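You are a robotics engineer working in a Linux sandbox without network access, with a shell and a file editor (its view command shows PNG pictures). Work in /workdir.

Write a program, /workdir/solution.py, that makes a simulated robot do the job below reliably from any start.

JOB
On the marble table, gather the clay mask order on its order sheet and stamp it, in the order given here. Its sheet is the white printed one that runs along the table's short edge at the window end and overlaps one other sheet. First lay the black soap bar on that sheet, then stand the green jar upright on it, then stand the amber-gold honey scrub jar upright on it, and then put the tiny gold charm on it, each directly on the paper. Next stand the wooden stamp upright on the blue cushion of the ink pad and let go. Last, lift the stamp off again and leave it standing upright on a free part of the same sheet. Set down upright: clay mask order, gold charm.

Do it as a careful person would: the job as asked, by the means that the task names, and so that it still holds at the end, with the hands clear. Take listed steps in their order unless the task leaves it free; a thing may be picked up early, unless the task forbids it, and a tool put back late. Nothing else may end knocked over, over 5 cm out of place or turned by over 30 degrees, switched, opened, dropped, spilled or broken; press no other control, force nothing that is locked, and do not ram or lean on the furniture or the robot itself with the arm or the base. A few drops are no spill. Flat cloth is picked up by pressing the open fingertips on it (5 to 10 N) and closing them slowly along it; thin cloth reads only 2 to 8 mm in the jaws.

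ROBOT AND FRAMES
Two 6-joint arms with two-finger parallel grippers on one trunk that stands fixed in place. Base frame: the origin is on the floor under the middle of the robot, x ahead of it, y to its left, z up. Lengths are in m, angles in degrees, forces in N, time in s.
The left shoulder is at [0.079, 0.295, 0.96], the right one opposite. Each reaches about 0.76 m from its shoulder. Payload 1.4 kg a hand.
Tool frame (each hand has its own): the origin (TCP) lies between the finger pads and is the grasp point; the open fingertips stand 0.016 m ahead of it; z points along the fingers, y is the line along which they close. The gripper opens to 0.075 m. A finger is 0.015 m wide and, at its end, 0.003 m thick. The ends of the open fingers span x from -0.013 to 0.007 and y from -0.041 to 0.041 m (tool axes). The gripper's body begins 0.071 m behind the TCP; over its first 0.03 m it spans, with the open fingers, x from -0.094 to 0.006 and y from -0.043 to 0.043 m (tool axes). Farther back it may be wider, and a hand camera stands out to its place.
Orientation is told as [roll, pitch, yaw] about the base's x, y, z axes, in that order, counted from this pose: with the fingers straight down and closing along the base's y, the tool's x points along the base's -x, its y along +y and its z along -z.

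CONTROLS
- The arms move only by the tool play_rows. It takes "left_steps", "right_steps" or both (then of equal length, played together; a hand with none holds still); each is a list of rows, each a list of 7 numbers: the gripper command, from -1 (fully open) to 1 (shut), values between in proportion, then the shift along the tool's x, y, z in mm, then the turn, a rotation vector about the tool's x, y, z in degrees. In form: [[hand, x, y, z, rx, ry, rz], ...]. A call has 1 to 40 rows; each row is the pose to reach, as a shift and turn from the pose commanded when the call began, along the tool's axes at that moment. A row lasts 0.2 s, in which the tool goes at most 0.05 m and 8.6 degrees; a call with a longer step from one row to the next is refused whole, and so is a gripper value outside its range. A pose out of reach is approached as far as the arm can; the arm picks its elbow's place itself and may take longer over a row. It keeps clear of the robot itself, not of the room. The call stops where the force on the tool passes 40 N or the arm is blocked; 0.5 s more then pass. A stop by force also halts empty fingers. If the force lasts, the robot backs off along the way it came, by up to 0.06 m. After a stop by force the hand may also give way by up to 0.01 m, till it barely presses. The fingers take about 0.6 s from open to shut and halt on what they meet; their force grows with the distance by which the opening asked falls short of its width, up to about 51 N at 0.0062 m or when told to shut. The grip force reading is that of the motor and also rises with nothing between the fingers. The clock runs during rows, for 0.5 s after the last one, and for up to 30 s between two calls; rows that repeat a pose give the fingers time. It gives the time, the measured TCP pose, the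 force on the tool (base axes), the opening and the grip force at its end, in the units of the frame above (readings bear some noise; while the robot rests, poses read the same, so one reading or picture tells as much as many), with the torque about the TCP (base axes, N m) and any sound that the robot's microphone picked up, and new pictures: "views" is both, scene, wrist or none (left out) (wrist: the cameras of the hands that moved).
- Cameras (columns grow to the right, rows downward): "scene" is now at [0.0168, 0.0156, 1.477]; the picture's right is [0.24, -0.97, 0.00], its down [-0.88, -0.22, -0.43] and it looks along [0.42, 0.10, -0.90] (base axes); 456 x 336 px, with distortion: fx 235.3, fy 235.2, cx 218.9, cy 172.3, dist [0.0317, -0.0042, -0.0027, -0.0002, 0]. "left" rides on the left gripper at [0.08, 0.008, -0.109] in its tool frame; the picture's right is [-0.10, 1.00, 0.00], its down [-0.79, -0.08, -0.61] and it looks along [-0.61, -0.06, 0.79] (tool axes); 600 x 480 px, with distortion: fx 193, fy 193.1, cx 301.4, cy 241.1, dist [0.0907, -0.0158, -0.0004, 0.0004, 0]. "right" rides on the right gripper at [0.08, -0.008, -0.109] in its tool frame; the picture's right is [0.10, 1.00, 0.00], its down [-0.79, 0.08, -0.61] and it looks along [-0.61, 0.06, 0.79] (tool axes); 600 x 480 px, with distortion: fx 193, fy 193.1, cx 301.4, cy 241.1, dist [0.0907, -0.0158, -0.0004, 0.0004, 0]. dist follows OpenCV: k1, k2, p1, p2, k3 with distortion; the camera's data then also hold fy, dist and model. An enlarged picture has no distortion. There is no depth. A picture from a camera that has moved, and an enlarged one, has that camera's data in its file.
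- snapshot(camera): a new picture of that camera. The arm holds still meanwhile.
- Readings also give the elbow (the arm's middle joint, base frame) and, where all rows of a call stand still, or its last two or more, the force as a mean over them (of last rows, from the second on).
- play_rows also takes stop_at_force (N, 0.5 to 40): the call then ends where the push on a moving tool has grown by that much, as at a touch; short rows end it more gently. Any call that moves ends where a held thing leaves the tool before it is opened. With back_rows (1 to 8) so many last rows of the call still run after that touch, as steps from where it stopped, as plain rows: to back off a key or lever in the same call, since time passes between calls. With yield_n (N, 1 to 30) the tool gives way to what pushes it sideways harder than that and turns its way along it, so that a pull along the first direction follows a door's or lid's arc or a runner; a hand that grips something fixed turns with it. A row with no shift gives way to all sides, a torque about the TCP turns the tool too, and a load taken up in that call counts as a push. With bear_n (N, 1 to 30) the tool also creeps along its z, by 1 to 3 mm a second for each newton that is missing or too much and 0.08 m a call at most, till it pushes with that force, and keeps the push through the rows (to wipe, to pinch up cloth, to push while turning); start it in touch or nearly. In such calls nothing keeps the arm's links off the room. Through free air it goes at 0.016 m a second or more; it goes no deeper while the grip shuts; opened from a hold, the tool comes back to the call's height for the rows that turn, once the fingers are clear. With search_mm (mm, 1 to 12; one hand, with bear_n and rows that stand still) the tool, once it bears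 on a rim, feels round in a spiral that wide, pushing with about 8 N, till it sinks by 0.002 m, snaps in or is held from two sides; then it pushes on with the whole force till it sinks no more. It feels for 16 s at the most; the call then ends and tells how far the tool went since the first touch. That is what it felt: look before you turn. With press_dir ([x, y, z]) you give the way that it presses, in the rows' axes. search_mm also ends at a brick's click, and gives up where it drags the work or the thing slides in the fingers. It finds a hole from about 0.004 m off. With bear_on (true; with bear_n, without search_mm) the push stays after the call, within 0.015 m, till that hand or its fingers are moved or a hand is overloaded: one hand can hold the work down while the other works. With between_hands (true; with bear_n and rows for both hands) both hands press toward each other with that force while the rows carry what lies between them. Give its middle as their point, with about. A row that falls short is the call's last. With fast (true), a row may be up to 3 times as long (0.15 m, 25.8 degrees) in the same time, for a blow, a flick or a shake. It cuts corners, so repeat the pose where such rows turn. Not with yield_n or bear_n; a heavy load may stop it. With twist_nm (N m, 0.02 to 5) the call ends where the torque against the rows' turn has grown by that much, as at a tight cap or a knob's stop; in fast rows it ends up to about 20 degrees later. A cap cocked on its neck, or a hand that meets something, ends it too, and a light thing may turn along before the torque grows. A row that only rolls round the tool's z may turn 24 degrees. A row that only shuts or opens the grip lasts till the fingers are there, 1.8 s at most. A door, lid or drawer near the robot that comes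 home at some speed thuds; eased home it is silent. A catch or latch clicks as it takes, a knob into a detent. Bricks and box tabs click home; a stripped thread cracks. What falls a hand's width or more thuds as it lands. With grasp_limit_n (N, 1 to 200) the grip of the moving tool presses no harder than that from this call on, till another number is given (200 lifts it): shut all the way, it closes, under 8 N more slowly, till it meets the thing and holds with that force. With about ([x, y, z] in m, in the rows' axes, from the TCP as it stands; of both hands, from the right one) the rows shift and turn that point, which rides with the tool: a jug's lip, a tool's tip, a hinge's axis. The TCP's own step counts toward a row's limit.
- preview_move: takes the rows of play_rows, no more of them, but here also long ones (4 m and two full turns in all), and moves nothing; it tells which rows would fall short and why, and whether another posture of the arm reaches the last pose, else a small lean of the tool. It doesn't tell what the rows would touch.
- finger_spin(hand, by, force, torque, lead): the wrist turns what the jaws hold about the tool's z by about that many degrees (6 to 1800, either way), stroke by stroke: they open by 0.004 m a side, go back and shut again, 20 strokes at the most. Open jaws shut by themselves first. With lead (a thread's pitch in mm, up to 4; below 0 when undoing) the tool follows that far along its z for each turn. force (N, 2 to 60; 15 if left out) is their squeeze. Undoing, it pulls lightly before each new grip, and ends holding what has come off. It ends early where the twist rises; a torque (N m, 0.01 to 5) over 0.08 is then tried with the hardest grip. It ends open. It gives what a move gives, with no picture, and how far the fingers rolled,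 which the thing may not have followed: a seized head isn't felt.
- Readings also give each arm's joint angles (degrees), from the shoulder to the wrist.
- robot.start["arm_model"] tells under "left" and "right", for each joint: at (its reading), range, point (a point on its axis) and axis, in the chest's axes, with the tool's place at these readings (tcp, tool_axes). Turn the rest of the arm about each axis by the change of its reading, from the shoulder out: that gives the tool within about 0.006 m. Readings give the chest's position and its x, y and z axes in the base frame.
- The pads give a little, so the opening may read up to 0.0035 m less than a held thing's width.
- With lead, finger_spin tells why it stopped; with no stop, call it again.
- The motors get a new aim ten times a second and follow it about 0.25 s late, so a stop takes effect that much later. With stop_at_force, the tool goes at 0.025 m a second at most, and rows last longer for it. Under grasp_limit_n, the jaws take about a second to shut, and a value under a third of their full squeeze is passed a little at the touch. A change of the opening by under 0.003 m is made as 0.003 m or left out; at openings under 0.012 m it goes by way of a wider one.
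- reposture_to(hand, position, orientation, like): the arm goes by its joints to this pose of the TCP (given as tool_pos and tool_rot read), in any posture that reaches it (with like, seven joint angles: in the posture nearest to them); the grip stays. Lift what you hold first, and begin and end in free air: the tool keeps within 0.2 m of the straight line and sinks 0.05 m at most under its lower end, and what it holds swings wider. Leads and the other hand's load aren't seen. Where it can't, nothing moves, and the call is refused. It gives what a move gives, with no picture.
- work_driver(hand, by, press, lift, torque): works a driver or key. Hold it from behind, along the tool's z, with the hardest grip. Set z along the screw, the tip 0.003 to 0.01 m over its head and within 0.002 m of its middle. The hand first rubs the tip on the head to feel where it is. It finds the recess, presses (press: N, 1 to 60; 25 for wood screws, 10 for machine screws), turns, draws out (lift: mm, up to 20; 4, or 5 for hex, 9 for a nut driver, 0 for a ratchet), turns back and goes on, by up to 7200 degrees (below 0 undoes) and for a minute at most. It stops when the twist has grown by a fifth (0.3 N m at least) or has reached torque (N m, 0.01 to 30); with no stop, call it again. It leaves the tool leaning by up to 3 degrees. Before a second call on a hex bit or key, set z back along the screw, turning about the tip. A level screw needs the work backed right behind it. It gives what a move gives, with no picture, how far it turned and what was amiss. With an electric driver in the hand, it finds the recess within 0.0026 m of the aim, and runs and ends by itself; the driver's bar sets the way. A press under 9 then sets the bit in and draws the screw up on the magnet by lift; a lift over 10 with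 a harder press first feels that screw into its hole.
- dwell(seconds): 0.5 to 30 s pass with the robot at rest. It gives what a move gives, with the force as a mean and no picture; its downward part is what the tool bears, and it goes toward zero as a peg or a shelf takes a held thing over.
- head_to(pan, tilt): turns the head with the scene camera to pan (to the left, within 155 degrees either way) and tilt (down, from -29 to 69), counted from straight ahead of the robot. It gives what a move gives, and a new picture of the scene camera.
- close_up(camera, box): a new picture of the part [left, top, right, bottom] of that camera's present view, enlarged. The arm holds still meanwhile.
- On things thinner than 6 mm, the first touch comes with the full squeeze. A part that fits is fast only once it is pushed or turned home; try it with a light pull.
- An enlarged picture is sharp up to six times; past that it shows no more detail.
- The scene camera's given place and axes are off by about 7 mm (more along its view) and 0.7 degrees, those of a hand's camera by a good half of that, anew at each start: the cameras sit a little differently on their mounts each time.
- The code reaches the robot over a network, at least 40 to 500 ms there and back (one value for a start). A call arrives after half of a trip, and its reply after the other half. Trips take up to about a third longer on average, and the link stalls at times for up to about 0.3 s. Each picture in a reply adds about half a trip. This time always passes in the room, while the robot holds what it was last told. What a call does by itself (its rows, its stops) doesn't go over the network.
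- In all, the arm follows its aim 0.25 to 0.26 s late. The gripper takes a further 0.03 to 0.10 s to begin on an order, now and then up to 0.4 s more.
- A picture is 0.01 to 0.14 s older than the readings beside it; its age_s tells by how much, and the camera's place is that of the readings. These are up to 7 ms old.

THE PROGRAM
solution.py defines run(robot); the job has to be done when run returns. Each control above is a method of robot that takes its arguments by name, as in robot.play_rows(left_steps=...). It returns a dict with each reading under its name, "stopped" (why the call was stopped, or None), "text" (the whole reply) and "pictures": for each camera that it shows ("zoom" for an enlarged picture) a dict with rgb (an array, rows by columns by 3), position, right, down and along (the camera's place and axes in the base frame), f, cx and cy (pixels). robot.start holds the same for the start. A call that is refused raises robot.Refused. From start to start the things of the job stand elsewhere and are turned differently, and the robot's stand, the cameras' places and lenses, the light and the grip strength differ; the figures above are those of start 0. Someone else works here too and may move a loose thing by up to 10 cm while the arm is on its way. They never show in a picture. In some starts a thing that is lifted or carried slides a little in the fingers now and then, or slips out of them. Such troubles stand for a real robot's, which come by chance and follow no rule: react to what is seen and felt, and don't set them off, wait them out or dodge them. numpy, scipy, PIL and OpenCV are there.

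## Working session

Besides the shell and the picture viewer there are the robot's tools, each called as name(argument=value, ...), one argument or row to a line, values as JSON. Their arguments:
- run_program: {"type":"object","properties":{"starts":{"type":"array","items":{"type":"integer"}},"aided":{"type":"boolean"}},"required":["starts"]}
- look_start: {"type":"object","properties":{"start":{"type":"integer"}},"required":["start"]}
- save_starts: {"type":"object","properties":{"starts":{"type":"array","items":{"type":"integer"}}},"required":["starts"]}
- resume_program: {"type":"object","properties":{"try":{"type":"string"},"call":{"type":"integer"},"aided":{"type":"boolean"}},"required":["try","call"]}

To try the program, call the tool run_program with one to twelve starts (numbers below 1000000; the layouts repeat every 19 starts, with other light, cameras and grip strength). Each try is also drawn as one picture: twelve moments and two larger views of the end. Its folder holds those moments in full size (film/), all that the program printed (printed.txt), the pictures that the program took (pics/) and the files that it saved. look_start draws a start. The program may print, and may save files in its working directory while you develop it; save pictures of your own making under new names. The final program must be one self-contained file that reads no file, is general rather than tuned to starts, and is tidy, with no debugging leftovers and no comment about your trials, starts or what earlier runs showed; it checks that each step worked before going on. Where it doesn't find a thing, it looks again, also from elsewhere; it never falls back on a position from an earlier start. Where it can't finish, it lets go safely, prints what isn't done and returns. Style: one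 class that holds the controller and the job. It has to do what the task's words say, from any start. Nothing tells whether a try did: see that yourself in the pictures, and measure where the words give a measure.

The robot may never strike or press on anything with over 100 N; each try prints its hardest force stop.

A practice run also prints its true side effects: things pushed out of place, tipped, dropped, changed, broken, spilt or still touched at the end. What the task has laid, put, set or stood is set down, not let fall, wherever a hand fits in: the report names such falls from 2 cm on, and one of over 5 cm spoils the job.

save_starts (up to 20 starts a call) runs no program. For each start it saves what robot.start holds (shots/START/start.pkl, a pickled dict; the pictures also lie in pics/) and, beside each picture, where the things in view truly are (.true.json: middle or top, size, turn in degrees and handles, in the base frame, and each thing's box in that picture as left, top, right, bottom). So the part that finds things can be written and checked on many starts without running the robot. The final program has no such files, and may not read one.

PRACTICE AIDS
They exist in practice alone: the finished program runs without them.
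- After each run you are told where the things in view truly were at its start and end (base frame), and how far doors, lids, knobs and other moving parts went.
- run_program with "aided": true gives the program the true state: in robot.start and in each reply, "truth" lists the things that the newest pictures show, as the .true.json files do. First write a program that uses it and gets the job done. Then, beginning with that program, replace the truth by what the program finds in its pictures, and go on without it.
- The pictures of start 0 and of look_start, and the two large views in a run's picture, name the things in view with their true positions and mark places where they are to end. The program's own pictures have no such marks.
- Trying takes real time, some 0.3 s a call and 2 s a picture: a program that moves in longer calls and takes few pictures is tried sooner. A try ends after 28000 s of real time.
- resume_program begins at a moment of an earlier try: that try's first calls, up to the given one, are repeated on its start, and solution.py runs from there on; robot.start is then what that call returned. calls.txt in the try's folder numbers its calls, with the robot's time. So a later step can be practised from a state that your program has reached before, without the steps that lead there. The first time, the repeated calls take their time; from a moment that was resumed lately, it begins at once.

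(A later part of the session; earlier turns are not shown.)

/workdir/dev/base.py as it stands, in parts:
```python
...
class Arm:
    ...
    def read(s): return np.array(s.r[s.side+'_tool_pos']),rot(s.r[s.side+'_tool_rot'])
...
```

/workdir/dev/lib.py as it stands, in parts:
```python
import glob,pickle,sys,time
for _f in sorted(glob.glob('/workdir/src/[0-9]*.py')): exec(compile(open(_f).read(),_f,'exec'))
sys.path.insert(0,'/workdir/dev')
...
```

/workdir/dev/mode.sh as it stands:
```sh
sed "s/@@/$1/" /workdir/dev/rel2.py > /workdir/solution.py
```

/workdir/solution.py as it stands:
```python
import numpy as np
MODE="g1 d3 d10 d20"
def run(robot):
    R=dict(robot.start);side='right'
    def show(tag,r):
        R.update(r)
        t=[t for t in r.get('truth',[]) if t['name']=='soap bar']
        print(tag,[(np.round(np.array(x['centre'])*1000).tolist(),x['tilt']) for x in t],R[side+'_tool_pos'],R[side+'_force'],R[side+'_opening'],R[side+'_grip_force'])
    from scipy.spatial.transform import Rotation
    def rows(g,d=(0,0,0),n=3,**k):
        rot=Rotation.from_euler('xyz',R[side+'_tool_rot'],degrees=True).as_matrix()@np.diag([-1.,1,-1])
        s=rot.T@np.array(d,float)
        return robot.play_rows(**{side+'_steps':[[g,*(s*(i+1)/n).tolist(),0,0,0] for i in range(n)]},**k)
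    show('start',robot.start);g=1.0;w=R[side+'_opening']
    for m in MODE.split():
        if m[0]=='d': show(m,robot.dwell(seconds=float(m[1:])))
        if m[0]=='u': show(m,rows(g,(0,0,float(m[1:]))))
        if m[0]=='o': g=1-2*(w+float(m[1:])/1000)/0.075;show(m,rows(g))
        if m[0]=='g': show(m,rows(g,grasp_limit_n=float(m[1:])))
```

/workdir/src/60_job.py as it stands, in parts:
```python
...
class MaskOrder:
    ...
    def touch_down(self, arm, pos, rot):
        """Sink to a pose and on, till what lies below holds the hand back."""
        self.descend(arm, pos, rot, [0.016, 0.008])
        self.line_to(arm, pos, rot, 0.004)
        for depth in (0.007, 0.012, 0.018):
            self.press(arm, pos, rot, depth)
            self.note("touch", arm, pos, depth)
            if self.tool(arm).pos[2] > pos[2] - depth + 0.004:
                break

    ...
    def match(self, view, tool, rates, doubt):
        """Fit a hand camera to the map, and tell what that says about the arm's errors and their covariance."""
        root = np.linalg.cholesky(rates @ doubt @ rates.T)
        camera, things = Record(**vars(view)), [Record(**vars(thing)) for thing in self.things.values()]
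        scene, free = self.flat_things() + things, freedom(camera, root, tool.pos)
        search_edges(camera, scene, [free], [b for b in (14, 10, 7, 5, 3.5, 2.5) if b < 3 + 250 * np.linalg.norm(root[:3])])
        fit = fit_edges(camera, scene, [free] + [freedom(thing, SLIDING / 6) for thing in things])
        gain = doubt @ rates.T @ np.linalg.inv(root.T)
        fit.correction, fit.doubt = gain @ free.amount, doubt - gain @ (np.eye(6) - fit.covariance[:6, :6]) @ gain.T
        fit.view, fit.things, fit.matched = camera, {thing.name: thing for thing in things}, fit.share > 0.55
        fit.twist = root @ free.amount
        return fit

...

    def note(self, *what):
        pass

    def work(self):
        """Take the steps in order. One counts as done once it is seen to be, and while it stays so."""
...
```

```bash
cd /workdir; cat src/30_vision.py src/40_find.py
```

```text
# ---------------------------------------------------------------- pictures

def view_of(picture):
    """A picture with its camera as a body whose x, y, z are right, down and along."""
    rgb = np.asarray(picture["rgb"], np.float32)
    axes = np.array([picture["right"], picture["down"], picture["along"]], float).T
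    return Record(rgb=rgb, pos=np.array(picture["position"], float), rot=Rotation.from_matrix(axes).as_matrix(),
                  focal=np.array([picture["f"], picture.get("fy", picture["f"])]),
                  centre=np.array([picture["cx"], picture["cy"]]), dist=picture.get("dist", np.zeros(5)),
                  blind=np.zeros(rgb.shape[:2], np.uint8))


def project(view, points):
    """Pixels of points; those behind or far beside the camera land outside the picture."""
    local = to_local(view, points)
    xy = local[..., :2] / np.maximum(local[..., 2:], 1e-6)
    r2 = (xy ** 2).sum(-1, keepdims=True)
    k1, k2, p1, p2 = view.dist[:4]
    near = np.minimum(r2, 4.0)
    skew = np.array([p2, p1]) * near + 2 * xy * np.clip(xy @ [p2, p1], -0.1, 0.1)[..., None]
    return np.clip((xy * (1 + k1 * near + k2 * near ** 2) + skew) * view.focal + view.centre, -1e4, 1e4)


def pixel_on_table(view, pixels, height=0.0):
    """Where pixels of an undistorted view meet a level above the table."""
    xy = (np.asarray(pixels, float) - view.centre) / view.focal
    rays = np.concatenate([xy, np.ones(xy.shape[:-1] + (1,))], -1) @ view.rot.T
    return view.pos + rays * (TABLE_Z + height - view.pos[2]) / rays[..., 2:]


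def sample(image, pixels, mode=cv2.INTER_LINEAR, outside=0.0):
    """Image values at a two-dimensional array of pixels."""
    return cv2.remap(image, pixels.astype(np.float32), None, mode,
                     borderMode=cv2.BORDER_CONSTANT, borderValue=(outside,) * 3)


def is_blind(view, pixels):
    return sample(view.blind, pixels[None], cv2.INTER_NEAREST, 1)[0] > 0


def in_glare(view, pixels):
    """Whether the picture is burnt out beside each pixel, which hides or shifts the faint edge of paper."""
    return sample(view.rgb, pixels + grid((-3, 0, 3), (-3, 0, 3))[:, None]).min(-1).max(0) > 250


def paint_hull(image, pixels, value):
    cv2.fillConvexPoly(image, cv2.convexHull(np.round(pixels * 8).astype(np.int32)), value, shift=3)


def matched_exposure(colours, reference, usable):
    """Colours regraded so that their levels are those of the same pixels in a reference."""
    lightness = reference.mean(1)
    light = usable & (lightness >= 0.8 * np.percentile(lightness[usable], 90))
    ours, theirs = (np.median(pixels[light][::7], axis=0) for pixels in (colours, reference))
    return colours * theirs / np.maximum(ours, 1.0)


def top_view(views, cell, x_range=(0.16, 1.2), y_range=(-0.7, 0.76)):
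    """Pictures taken from one place, stitched as a camera there would see them looking straight down."""
    eye = views[0].pos
    shape = (int(np.ptp(x_range) / cell), int(np.ptp(y_range) / cell))
    top = Record(pos=eye.copy(), rot=np.array([[0.0, -1, 0], [-1, 0, 0], [0, 0, -1]]), dist=np.zeros(5),
                 focal=np.full(2, (eye[2] - TABLE_Z) / cell), cell=cell,
                 centre=np.array([y_range[1] - eye[1], x_range[1] - eye[0]]) / cell,
                 rgb=np.zeros(shape + (3,), np.float32), blind=np.ones(shape, np.uint8))
    points = pixel_on_table(top, np.dstack(np.meshgrid(np.arange(shape[1]), np.arange(shape[0]))))
    for view in sorted(views, key=lambda v: v.focal[0]):
        pixels = project(view, points)
        inside = ((pixels > 2) & (pixels < np.array(view.blind.shape[::-1]) - 3)).all(-1)
        colours = np.clip(sample(view.rgb, pixels, cv2.INTER_CUBIC)[inside], 0, 255)
        if not top.blind[inside].all():
            colours = matched_exposure(colours, top.rgb[inside], top.blind[inside] == 0)
        top.rgb[inside] = colours
        top.blind[inside] = sample(view.blind, pixels, cv2.INTER_NEAREST)[inside]
    return top


def read_colours(view, bare=True):
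    """Express a top view's colours relative to the marble, which is most of its bare, light area.

    Where the picture is burnt out, the lost channels are put back: as paper if all are lost, else as marble.
    """
    lightness, bare, burnt = view.rgb.mean(-1), bare & (view.blind == 0), view.rgb > 246
    light = bare & (lightness > 0.75 * np.percentile(lightness[bare], 90))
    sound = light & ~burnt.any(-1)
    hue = np.median(view.rgb[sound if sound.sum() > 0.03 * light.sum() else light], axis=0)
    marble = hue / hue[2] * np.median(view.rgb[light, 2])
    rgb = np.where(burnt, np.maximum(view.rgb, hue / hue[2] * view.rgb[..., 2:]), view.rgb)
    logs = np.log((rgb + 8) / (marble + 8))
    view.colours = np.dstack([logs.mean(-1), logs[..., 2] - logs[..., 0], logs[..., 1] - logs[..., 0]])
    view.colours[burnt.all(-1)] = PAINTS["paper"][0]
    view.likeness = {}


def likeness(view, paint):
    """How much each pixel looks like a paint, from 0 to 1."""
    if paint not in view.likeness:
        shades = np.array(PAINTS[paint], np.float32).reshape(-1, 2, 3)
        misfit = np.min([(((view.colours - mean) / spread) ** 2).sum(-1) for mean, spread in shades], axis=0)
        view.likeness[paint] = (view.blind == 0) / (1 + (misfit / 3) ** 3)
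    return view.likeness[paint]


# ---------------------------------------------------------------- matching outlines to pictures

def hidden_by(part, eye, points):
    """Whether a solid lies between the eye and each point, all in the solid's frame."""
    hidden = np.zeros(len(points), bool)
    rays = points - eye
    length = np.linalg.norm(rays, axis=1)
    close = np.linalg.norm(np.cross(rays, part.centre - eye), axis=1) < part.radius * length
    slope = rays[close] @ part.planes[:, :3].T
    crossing = -(part.planes[:, :3] @ eye + part.planes[:, 3]) / np.where(np.abs(slope) < 1e-12, 1e-12, slope)
    enter = np.where(slope < 0, crossing, 0.0).max(1, initial=0.0)
    leave = np.where(slope >= 0, crossing, 1.0).min(1, initial=1.0)
    hidden[close] = (leave - enter) * length[close] > 0.0002
    return hidden


def outline(view, things, spacing=4.0):
    """The things' visible silhouettes: points, pixels, outward directions and expected contrasts."""
    found, parts = [], [(k, part) for k, thing in enumerate(things) for part in thing.solids]
    for number, (k, part) in enumerate(parts):
        rays = to_local(things[k], view.pos) - part.at
        rim = np.flatnonzero(np.prod([(rays * face).sum(1) for face in part.faces], axis=0) < 0)
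        points = to_world(things[k], part.at[rim])
        pixels = project(view, points)
        if len(rim) == 0 or part.paint == "open":
            continue
        keep = np.flatnonzero(~is_blind(view, pixels))
        keep = keep[np.unique((pixels[keep] // spacing) @ [1, 1e4], return_index=True)[1]]
        rim = rim[keep]
        across = np.cross(part.along[rim], rays[rim])
        across *= np.sign((across * (part.faces[0][rim] + part.faces[1][rim])).sum(1))[:, None]
        found.append(np.column_stack([points[keep], part.along[rim] @ things[k].rot.T, unit(across) @ things[k].rot.T,
                                      np.tile([*CONTRASTS.get(part.paint, (0, 0, 0)), k, number], (len(rim), 1))]))
    rows = np.vstack(found + [np.zeros((0, 14))])
    for number, (k, part) in enumerate(parts):
        covered = hidden_by(part, to_local(things[k], view.pos), to_local(things[k], rows[:, :3]))
        rows = rows[~covered | (rows[:, 13] == number)]
    points = rows[:, :3]
    pixels = project(view, points)
    slopes = np.stack([(project(view, points + 1e-5 * axis) - pixels) / 1e-5 for axis in np.eye(3)], -1)
    along = unit(np.einsum("nij,nj->ni", slopes, rows[:, 3:6]))
    normals = along[:, ::-1] * [1, -1]
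    normals *= np.sign(np.einsum("ni,nij,nj->n", normals, slopes, rows[:, 6:9]))[:, None]
    return Record(points=points, pixels=pixels, normals=normals, slopes=slopes, contrasts=rows[:, 9:12],
                  owners=rows[:, 12].astype(int))


def tones(view):
    """Brightness, redness and blueness, in which edges are sought."""
    if not hasattr(view, "tones"):
        mix = np.array([[0.33, 0.34, 0.33], [1.0, -1.0, 0.0], [-0.7, -0.7, 1.4]], np.float32)
        view.tones = cv2.GaussianBlur(view.rgb @ mix.T, (0, 0), 0.7)
    return view.tones


def edge_strength(inward_change, contrasts):
    """Strength of colour changes (..., point, tone); signed where the contrast is known."""
    return np.where(contrasts.any(1), np.maximum((inward_change * contrasts).sum(-1), 0),
                    np.linalg.norm(inward_change, axis=-1))


def edge_offsets(view, line, reach):
    """For each outline point, the offset of the nearest clear edge and whether there is one."""
    steps = np.arange(-reach - 2, reach + 2.1, 0.5)
    pixels = line.pixels + steps[:, None, None] * line.normals
    profile = sum(sample(tones(view), pixels + side * line.normals[:, ::-1] * [1, -1]) for side in (-1.5, 0, 1.5)) / 3
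    strength = edge_strength(profile[:-4] - profile[4:], line.contrasts)
    before, here, after = strength[:-2], strength[1:-1], strength[2:]
    steps = steps[3:-3]
    merit = ((here >= before) & (here > after) & (here > 5)) * here / (here + 25)
    merit = merit * np.exp(-(steps[:, None] / reach) ** 2)
    best = merit.argmax(0), np.arange(len(line.pixels))
    bend = np.minimum(before[best] - 2 * here[best] + after[best], -1e-6)
    seen = (merit[best] > 0) & ~sample(view.blind, pixels, cv2.INTER_NEAREST, 1).any(0)
    return steps[best[0]] + np.clip(0.25 * (before[best] - after[best]) / bend, -0.5, 0.5), seen


def freedom(body, spread, pivot=None):
    """Leave for a body to move. spread: deviations of its turn and shift, or a root of their covariance."""
    root = np.diag(spread)[:, np.flatnonzero(spread)] if np.ndim(spread) == 1 else spread
    return Record(body=body, root=root, pivot=(body.pos if pivot is None else pivot).copy(),
                  pos=body.pos.copy(), rot=body.rot.copy(), amount=np.zeros(root.shape[1]))


def move_bodies(freedoms, amounts):
    for free in freedoms:
        free.amount, amounts = amounts[:len(free.amount)], amounts[len(free.amount):]
        twist = free.root @ free.amount
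        spin = turn(twist[:3])
        free.body.pos, free.body.rot = free.pivot + twist[3:] + spin @ (free.pos - free.pivot), spin @ free.rot


def pixel_rates(view, things, line, freedoms):
    """How the outline's pixels move with each of the freedoms: (point, 2, freedom)."""
    columns = []
    for free in freedoms:
        lever = line.points - free.pivot - (free.root @ free.amount)[3:]
        rates = np.concatenate([np.cross(lever[:, None], line.slopes), line.slopes], -1) @ free.root
        moved = -1.0 if free.body is view else np.array([t is free.body for t in things])[line.owners, None, None]
        columns.append(rates * moved)
    return np.concatenate(columns, -1)


def search_edges(view, things, freedoms, blurs):
    """Coarse match: draw many poses, keep those whose outlines fall on blurred edges, and narrow down."""
    random = np.random.default_rng(0)
    mean = np.concatenate([free.amount for free in freedoms])
    root = 1.2 * np.eye(len(mean))
    for blur in blurs:
        line = outline(view, things, max(5.0, 1.2 * blur))
        if len(line.points) < 10:
            return
        smooth = cv2.GaussianBlur(tones(view), (0, 0), blur)
        slopes = [cv2.Sobel(smooth, -1, *order, scale=blur * 2.5 / 8) * (view.blind == 0)[..., None].astype(np.float32)
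                  for order in ((1, 0), (0, 1))]
        steps = random.standard_normal((1200, len(mean))) @ root.T
        pixels = line.pixels + np.einsum("nik,mk->mni", pixel_rates(view, things, line, freedoms), steps)
        inward = -sum(sample(slope, pixels) * line.normals[:, k, None].astype(np.float32) for k, slope in enumerate(slopes))
        strength = edge_strength(inward, line.contrasts.astype(np.float32))
        merit = 300 * (strength / (strength + 30)).mean(1) - ((mean + steps) ** 2).sum(1) / 2
        best = steps[np.argsort(-merit)[:60]]
        mean = mean + best.mean(0)
        root = np.linalg.cholesky(1.3 * np.atleast_2d(np.cov(best.T)) + 0.05 * root @ root.T)
        move_bodies(freedoms, mean)


def fit_edges(view, things, freedoms, reaches=(6, 4, 3, 3)):
    """Fine match by least squares. Gives the share of each outline that lies on an edge, and the covariance."""
    amounts = np.concatenate([free.amount for free in freedoms])
    fit = Record(support={thing.name: 0.0 for thing in things}, points={thing.name: 0 for thing in things},
                 share=0.0, covariance=np.eye(len(amounts)))
    for reach in reaches:
        line = outline(view, things)
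        if len(line.points) < 4:
            return fit
        offsets, seen = edge_offsets(view, line, reach)
        rates = np.einsum("ni,nik->nk", line.normals, pixel_rates(view, things, line, freedoms))
        scale = np.linalg.norm(np.einsum("ni,nij->nj", line.normals, line.slopes), axis=1)
        noise = np.hypot(0.4, 0.0004 * scale)
        step = np.zeros(len(amounts))
        for slack in (reach / 2, reach / 4, reach / 6):
            weights = seen / (1 + ((offsets - rates @ step) / np.hypot(noise, slack)) ** 2) ** 2 / (3 * noise) ** 2
            fit.covariance = np.linalg.inv(rates.T * weights @ rates + np.eye(len(amounts)))
            step = fit.covariance @ (rates.T * weights @ offsets - amounts)
        amounts = amounts + step
        move_bodies(freedoms, amounts)
    close = seen & (np.abs(offsets - rates @ step) < 0.5 + 2 * noise)
    counted = close | ~((line.contrasts == CONTRASTS["paper"]).all(1) & in_glare(view, line.pixels))
    fit.share = close.sum() / max(counted.sum(), 1)
    for k, thing in enumerate(things):
        fit.points[thing.name] = int(counted[line.owners == k].sum())
        fit.support[thing.name] = close[line.owners == k].sum() / max(fit.points[thing.name], 1)
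    return fit


# ---------------------------------------------------------------- finding things in a top view

SLIDING = np.array([0, 0, 0.1, 0.01, 0.01, 0])
JARS = ("green jar", "amber jar", "cream jar")


def find_table(top):
    """The table, with its origin in the middle of the near short edge."""
    surface = cv2.GaussianBlur((top.colours[..., 0] > -0.45).astype(np.float32), (0, 0), 0.006 / top.cell)
    usable = cv2.erode(1 - top.blind, np.ones((3, 3)), iterations=int(0.02 / top.cell), borderValue=0) > 0
    rise = -np.dstack(np.gradient(surface))
    rows, columns = np.nonzero(usable & (np.linalg.norm(rise, axis=-1) > 30 * top.cell))
    points, inward = pixel_on_table(top, np.column_stack([columns, rows]))[:, :2], unit(rise[rows, columns])
    bins, width = np.arange(-1.5, 1.5, 0.005), TABLE_SIZE[1]
    options = []
    for yaw in np.radians(np.arange(-80, 80, 0.5)):
        ahead, left = turn_about(2, yaw)[:2, :2].T

        def votes(facing, places):
            return np.convolve(np.histogram(places[inward @ facing > 0.97], bins)[0], [1, 2, 3, 2, 1], "same")

        near = votes(ahead, points @ ahead)
        right_side, left_side = votes(left, points @ left + width / 2), votes(-left, points @ left - width / 2)
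        sides = np.max([np.roll(right_side, wider) + np.roll(left_side, -wider) - abs(wider)
                        for wider in range(-5, 6)], axis=0)
        origin = ahead * (bins[near.argmax()] + 0.015) + left * (bins[sides.argmax()] + 0.0025)
        options.append((near.max() + 0.5 * sides.max(), yaw, origin))
    _, yaw, origin = max(options, key=lambda option: option[0])
    return thing_at("table", origin, yaw)


def table_margin(table, points):
    """How far points lie inside the table's edges."""
    local = to_local(table, points)
    return np.minimum(local[..., 0], TABLE_SIZE[1] / 2 - np.abs(local[..., 1]))


def find_sheet(name, top, table, paper, marble, yaws, depths):
    """The sheet that best covers paper and is fringed by marble, some way in from the table's near edge."""
    cell, options = 0.003, []
    xs, ys = np.arange(depths[0] - 0.2, depths[1] + 0.2, cell), np.arange(-0.7, 0.7, cell)
    places = to_world(table, grid(xs, ys, [0.0])).reshape(len(xs), len(ys), 3)
    paper, marble = (sample(mask.astype(np.float32), project(top, places)) for mask in (paper, marble))
    allowed = ((xs > depths[0]) & (xs < depths[1]))[:, None]
    for yaw in np.radians(yaws):
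        inside = np.zeros((135, 135), np.float32)
        paint_hull(inside, (SHAPES[name].solids[0].corners @ turn_about(2, yaw).T)[:, 1::-1] / cell + 67, 1.0)
        fringe = cv2.dilate(inside, np.ones((5, 5))) - inside
        scores = allowed * (cv2.filter2D(paper - 4 * marble, -1, inside / inside.sum())
                            + cv2.filter2D(marble, -1, fringe / fringe.sum()))
        best = np.unravel_index(scores.argmax(), scores.shape)
        options.append((scores[best], places[best], yaw))
    score, place, yaw = max(options, key=lambda option: option[0])
    return thing_at(name, place, yaw_of(table.rot) + yaw) if score > 0.5 else None


def silhouette(view, things, grow=0):
    mask = np.zeros(view.blind.shape, np.uint8)
    for thing in things:
        for part in thing.solids:
            paint_hull(mask, project(view, to_world(thing, part.corners)), 1)
    return cv2.dilate(mask, np.ones((2 * grow + 1,) * 2, np.uint8))


def find_sheets(top, table):
    """The order sheet, which runs along the near edge, and the sheet that overlaps it."""
    paper, marble = likeness(top, "paper"), likeness(top, "marble")
    paper, marble = paper > np.maximum(marble, 0.5), marble > np.maximum(paper, 0.5)
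    order = find_sheet("order sheet", top, table, paper, marble, np.arange(-24, 25, 1.0), (0.1, 0.3))
    if order is None:
        return None
    rest = paper & (silhouette(top, [order]) == 0)
    other = find_sheet("other sheet", top, table, rest, marble, np.arange(60, 121, 1.0), (0.2, 0.5))
    return None if other is None else [order, other]


def find_mat(top, table):
    """The placemat, a landmark for the hand cameras: the largest patch of its colour on the table."""
    size = int(0.012 / top.cell)
    mask = cv2.morphologyEx((likeness(top, "mat") > 0.4).astype(np.uint8), cv2.MORPH_OPEN, np.ones((size, size)))
    contours = cv2.findContours(mask, cv2.RETR_EXTERNAL, cv2.CHAIN_APPROX_NONE)[0]
    for contour in sorted(contours, key=cv2.contourArea, reverse=True):
        rim = pixel_on_table(top, cv2.approxPolyDP(cv2.convexHull(contour), 1.0, True)[:, 0], 0.002)
        if cv2.contourArea(contour) * top.cell ** 2 > 0.03 and table_margin(table, rim).min() > 0.03:
            middle = on_table(rim.mean(0))
            part = solid(np.vstack([rim - 0.0005 * UP, rim + 0.0005 * UP]) - middle, "mat")
            mat = Record(name="placemat", solids=[part], pos=middle, rot=np.eye(3))
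            line = outline(top, [mat], 2.0)
            offsets, seen = edge_offsets(top, line, 4)
            pixels, normals = (line.pixels + offsets[:, None] * line.normals)[seen], line.normals[seen]
            part.at = to_local(mat, pixel_on_table(top, pixels, 0.002))
            outward = unit(pixel_on_table(top, pixels + normals) - pixel_on_table(top, pixels))
            part.along, part.faces = np.cross(outward, UP), (UP + 0.001 * outward, 0.001 * outward - UP)
            return mat
    return None


def match_paints(top, thing, taken, shift):
    """Slide a thing by up to some pixels to where the picture best shows its paints; gives the score."""
    parts = sorted(thing.solids, key=lambda part: -np.linalg.norm(to_world(thing, part.centre) - top.pos))
    hulls = [project(top, to_world(thing, part.corners)) for part in parts]
    low = np.floor(np.vstack(hulls).min(0)).astype(int) - 6
    size = np.ceil(np.vstack(hulls).max(0)).astype(int) + 7 - low
    paints = ["plain"] + sorted({part.paint for part in parts if part.paint in PAINTS})
    labels = np.full(size[::-1], 255, np.uint8)
    for part, hull in zip(parts, hulls):
        paint_hull(labels, hull - low, paints.index(part.paint) if part.paint in PAINTS else 254)
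    near, far = (cv2.dilate((labels != 255).astype(np.uint8), np.ones((n, n))) for n in (5, 11))
    labels[far > near] = 0
    window = np.dstack(np.meshgrid(*[np.arange(a - shift, a + n + shift) for a, n in zip(low, size)]))
    scores, count = 1.0, 0
    for k, paint in enumerate(paints):
        stencil = (labels == k).astype(np.float32)
        if stencil.sum() > 8:
            seen = sample(likeness(top, paint).astype(np.float32), window, cv2.INTER_NEAREST)
            if paint == "plain":
                seen = np.maximum(seen, 0.7 * sample(taken, window, cv2.INTER_NEAREST), dtype=np.float32)
            scores = scores * np.maximum(cv2.matchTemplate(seen, stencil, cv2.TM_CCORR) / stencil.sum(), 0)
            count += 1
    row, column = np.unravel_index(scores.argmax(), scores.shape)
    pixel = project(top, thing.pos)
    thing.pos = thing.pos + pixel_on_table(top, pixel + [column - shift, row - shift]) - pixel_on_table(top, pixel)
    return scores[row, column] ** (1 / count)


def find_thing(name, top, table, others, expected=None):
    """A thing standing on the table, where it is expected or else away from the other things, or None."""
    shape, small = SHAPES[name], name == "charm"
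    taken = silhouette(top, others, 1)
    hints = cv2.GaussianBlur((likeness(top, shape.key) * (1 - taken)).astype(np.float32), (0, 0),
                             (0.002 if small else 0.005) / top.cell)
    if small:
        hints *= cv2.blur(likeness(top, "plain").astype(np.float32), (int(0.035 / top.cell),) * 2) > 0.5
    rows, columns = np.nonzero((hints > 0.25) & (hints == cv2.dilate(hints, np.ones((int(0.04 / top.cell),) * 2))))
    seeds = pixel_on_table(top, np.column_stack([columns, rows]), shape.key_height)
    usable = (table_margin(table, seeds) > 0.003) & (np.linalg.norm(seeds[:, :2], axis=1) < 1.0)
    options = []
    for seed in seeds[usable][np.argsort(-hints[rows, columns][usable])[:12]]:
        for yaw in np.arange(0, max(shape.period, 0.1), np.radians(10)):
            thing = thing_at(name, seed, yaw)
            thing.score = match_paints(top, thing, taken, int((0.006 if small else 0.04) / top.cell))
            free = not sample(taken, project(top, thing.pos + shape.key_height * UP)[None, None], cv2.INTER_NEAREST)
            if free and table_margin(table, thing.pos) > 0:
                options.append(thing)
    if expected is not None:
        thing = Record(**vars(expected))
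        thing.score = match_paints(top, thing, taken, int(0.005 / top.cell))
        thing.score *= 0.9 + 0.5 * fit_edges(top, others + [thing], [freedom(thing, SLIDING)]).support[name]
        options.append(thing)
    for thing in sorted(options, key=lambda thing: -thing.score):
        rivals = [thing_at(other, thing.pos) for other in JARS if name in JARS and other != name]
        if thing.score > max([0.45] + [match_paints(top, rival, taken, int(0.005 / top.cell)) for rival in rivals]):
            return thing
    return None


def find_clutter(top, table, known):
    """Boxes around whatever else is on the table and doesn't look like marble or paper."""
    cells = np.dstack(np.meshgrid(*[np.arange(n) for n in top.blind.shape[::-1]]))
    places = pixel_on_table(top, cells)
    odd = (top.colours[..., 1] < -0.3) | (top.colours[..., 1] > 0.6) | (top.colours[..., 0] < -0.8)
    odd &= (table_margin(table, places) > 0.012) & (np.linalg.norm(places[..., :2], axis=-1) < 1.05)
    odd &= (top.blind == 0) & (silhouette(top, known, int(0.01 / top.cell)) == 0)
    odd = cv2.morphologyEx(odd.astype(np.uint8), cv2.MORPH_OPEN, np.ones((int(0.012 / top.cell),) * 2))
    clutter = []
    for contour in cv2.findContours(odd, cv2.RETR_EXTERNAL, cv2.CHAIN_APPROX_NONE)[0]:
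        rim = pixel_on_table(top, contour[:, 0])
        middle = on_table(rim.mean(0))
        clutter.append(Record(name="clutter", pos=middle, rot=np.eye(3),
                              solids=[solid(np.vstack([rim, rim + 0.05 * UP]) - middle, step=1.0)]))
    return clutter
```

```bash
cd /workdir; cat > dev/final.py <<'EOF'
"python3 dev/final.py -> solution.py without debug hooks"
import glob,re
s=''.join(open(f).read() for f in sorted(glob.glob('/workdir/src/[0-9]*.py')))
s=s.replace('    def note(self, *what):\n        pass\n\n','')
s=''.join(l for l in s.splitlines(True) if 'self.note(' not in l and 'fit.twist' not in l)
open('/workdir/solution.py','w').write(s);compile(s,'solution.py','exec');print(len(s.splitlines()),'lines')
assert 'note' not in s
EOF
python3 dev/final.py; python3 -m pyflakes solution.py 2>&1 | head; cp -r src src_bak9; cat dev/judge.py; cat dev/brief.sh; ls runs | tail -5
```

```text
1457 lines
python3.13: No module named pyflakes
"judge aided logs: margins on sheet / pad, tilts, gaps, how far things were nudged while not held"
exec(open('/workdir/dev/lib.py').read())
np.set_printoptions(precision=0)
NAMES=['soap','green jar','amber jar','charm','stamp']
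def inside(c,p):
    c=np.array(c)[:,:2];m=c.mean(0);d=[]
    for a,b in zip(c,np.roll(c,-1,0)):
        n=unit(np.array([b[1]-a[1],a[0]-b[0]]));n*=np.sign(n@(m-a));d.append((p[:,:2]-a)@n)
    return np.min(d,0)
def body(n,t):
    b=thing_at(n,t['centre'],np.radians(t['yaw']));return b
for run in sys.argv[1:]:
    log=pickle.load(open(f'/workdir/runs/{run}/log.pkl','rb'));S={};held=None;pad=[];nudge={};top={};J=MaskOrder.__new__(MaskOrder);J.reading=log[0][2];first={};seq=[];maxt={}
    for i,(n,kw,r) in enumerate(log):
        J.reading={**J.reading,**r};old=dict(S)
        for t in r.get('truth',[]):
            k=TRUE.get(t['name'],t['name'])
            if k=='ink pad' and 'top' not in t: continue
            S[k]=t;first.setdefault(k,t)
        was=held
        if n=='play_rows':
            s='left' if 'left_steps' in kw else 'right';shut=kw[s+'_steps'][-1][0]>0.99
            if shut and held is None: held=min([k for k in NAMES if k in S],key=lambda k:np.linalg.norm(S[k]['centre']-J.read_tool(s).pos))
            if not shut and held: seq.append(held[:2]);held=None
        for k in NAMES+['cream jar']:
            if k in S: maxt[k]=max(maxt.get(k,0),S[k]['tilt'])
            if k in S and k in old and k not in(held,was):
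                d=np.linalg.norm(np.array(S[k]['centre'])-old[k]['centre'])*1000
                if d>4: nudge.setdefault(k[:5],[]).append(f"{d:.0f}@{i}")
        if held and held in S: top[held]=max(top.get(held,0),S[held]['centre'][2]-first[held]['centre'][2])
        if n=='snapshot' and kw['camera']=='scene' and 'stamp' in S and S['stamp']['centre'][2]>0.808:
            P=thing_at('ink pad',S['ink pad']['top'],np.radians(S['ink pad']['yaw']));b=body('stamp',S['stamp'])
            pad.append(f"{1000*room_on(P,[],to_world(b,b.solids[0].corners)):.0f}t{S['stamp']['tilt']}")
    B={k:body(k,S[k]) for k in NAMES if k in S};pts={k:to_world(b,np.vstack([p.at for p in b.solids])) for k,b in B.items()}
    m=[f"{1000*inside(S['order sheet']['own_corners'],pts[k]).min():.0f}" for k in B]
    sh=np.array(S['order sheet']['own_corners']);sh0=np.array(first['order sheet']['own_corners'])
    other=S.get('bath salts order sheet');om=''
    if other: om=f" oth {min(-1000*inside(other['own_corners'],pts[k]).max() for k in B):.0f}"
    gap=min((clearance(np.c_[pts[k],0*pts[k][:,0]],[B[j] for j in B if j!=k]),k) for k in B)
    print(run[4:],'.'.join(seq),'| in',' '.join(m)+om,'| tilt',[S[k]['tilt'] for k in B],'max',max(maxt.values()),'| gap',round(gap[0]*1000),'| pad',' '.join(pad),'| sheet',round(1000*np.abs(sh-sh0).max()),'| high',[round(1000*top.get(k,0)) for k in NAMES],'|',nudge)
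for r in "$@"; do echo "== $r"; cat runs/$r/printed.txt | head -20; grep -v -e look -e touch -e MAP runs/$r/notes.txt | sed 's/ F \[[^]]*\]//' | cut -c1-110 | awk '/PLAN/{printf "\n%s |",$0;next}{ $1=""; printf "%s;",$0}' | sed 's/  */ /g; s/ green jar \[/[/g; s/ amber jar \[/[/g; s/ soap \[/[/g; s/ charm \[/[/g; s/ stamp \[/[/g'; echo; done
078_start230
078_start231
078_start232
078_start234
078_start235
```

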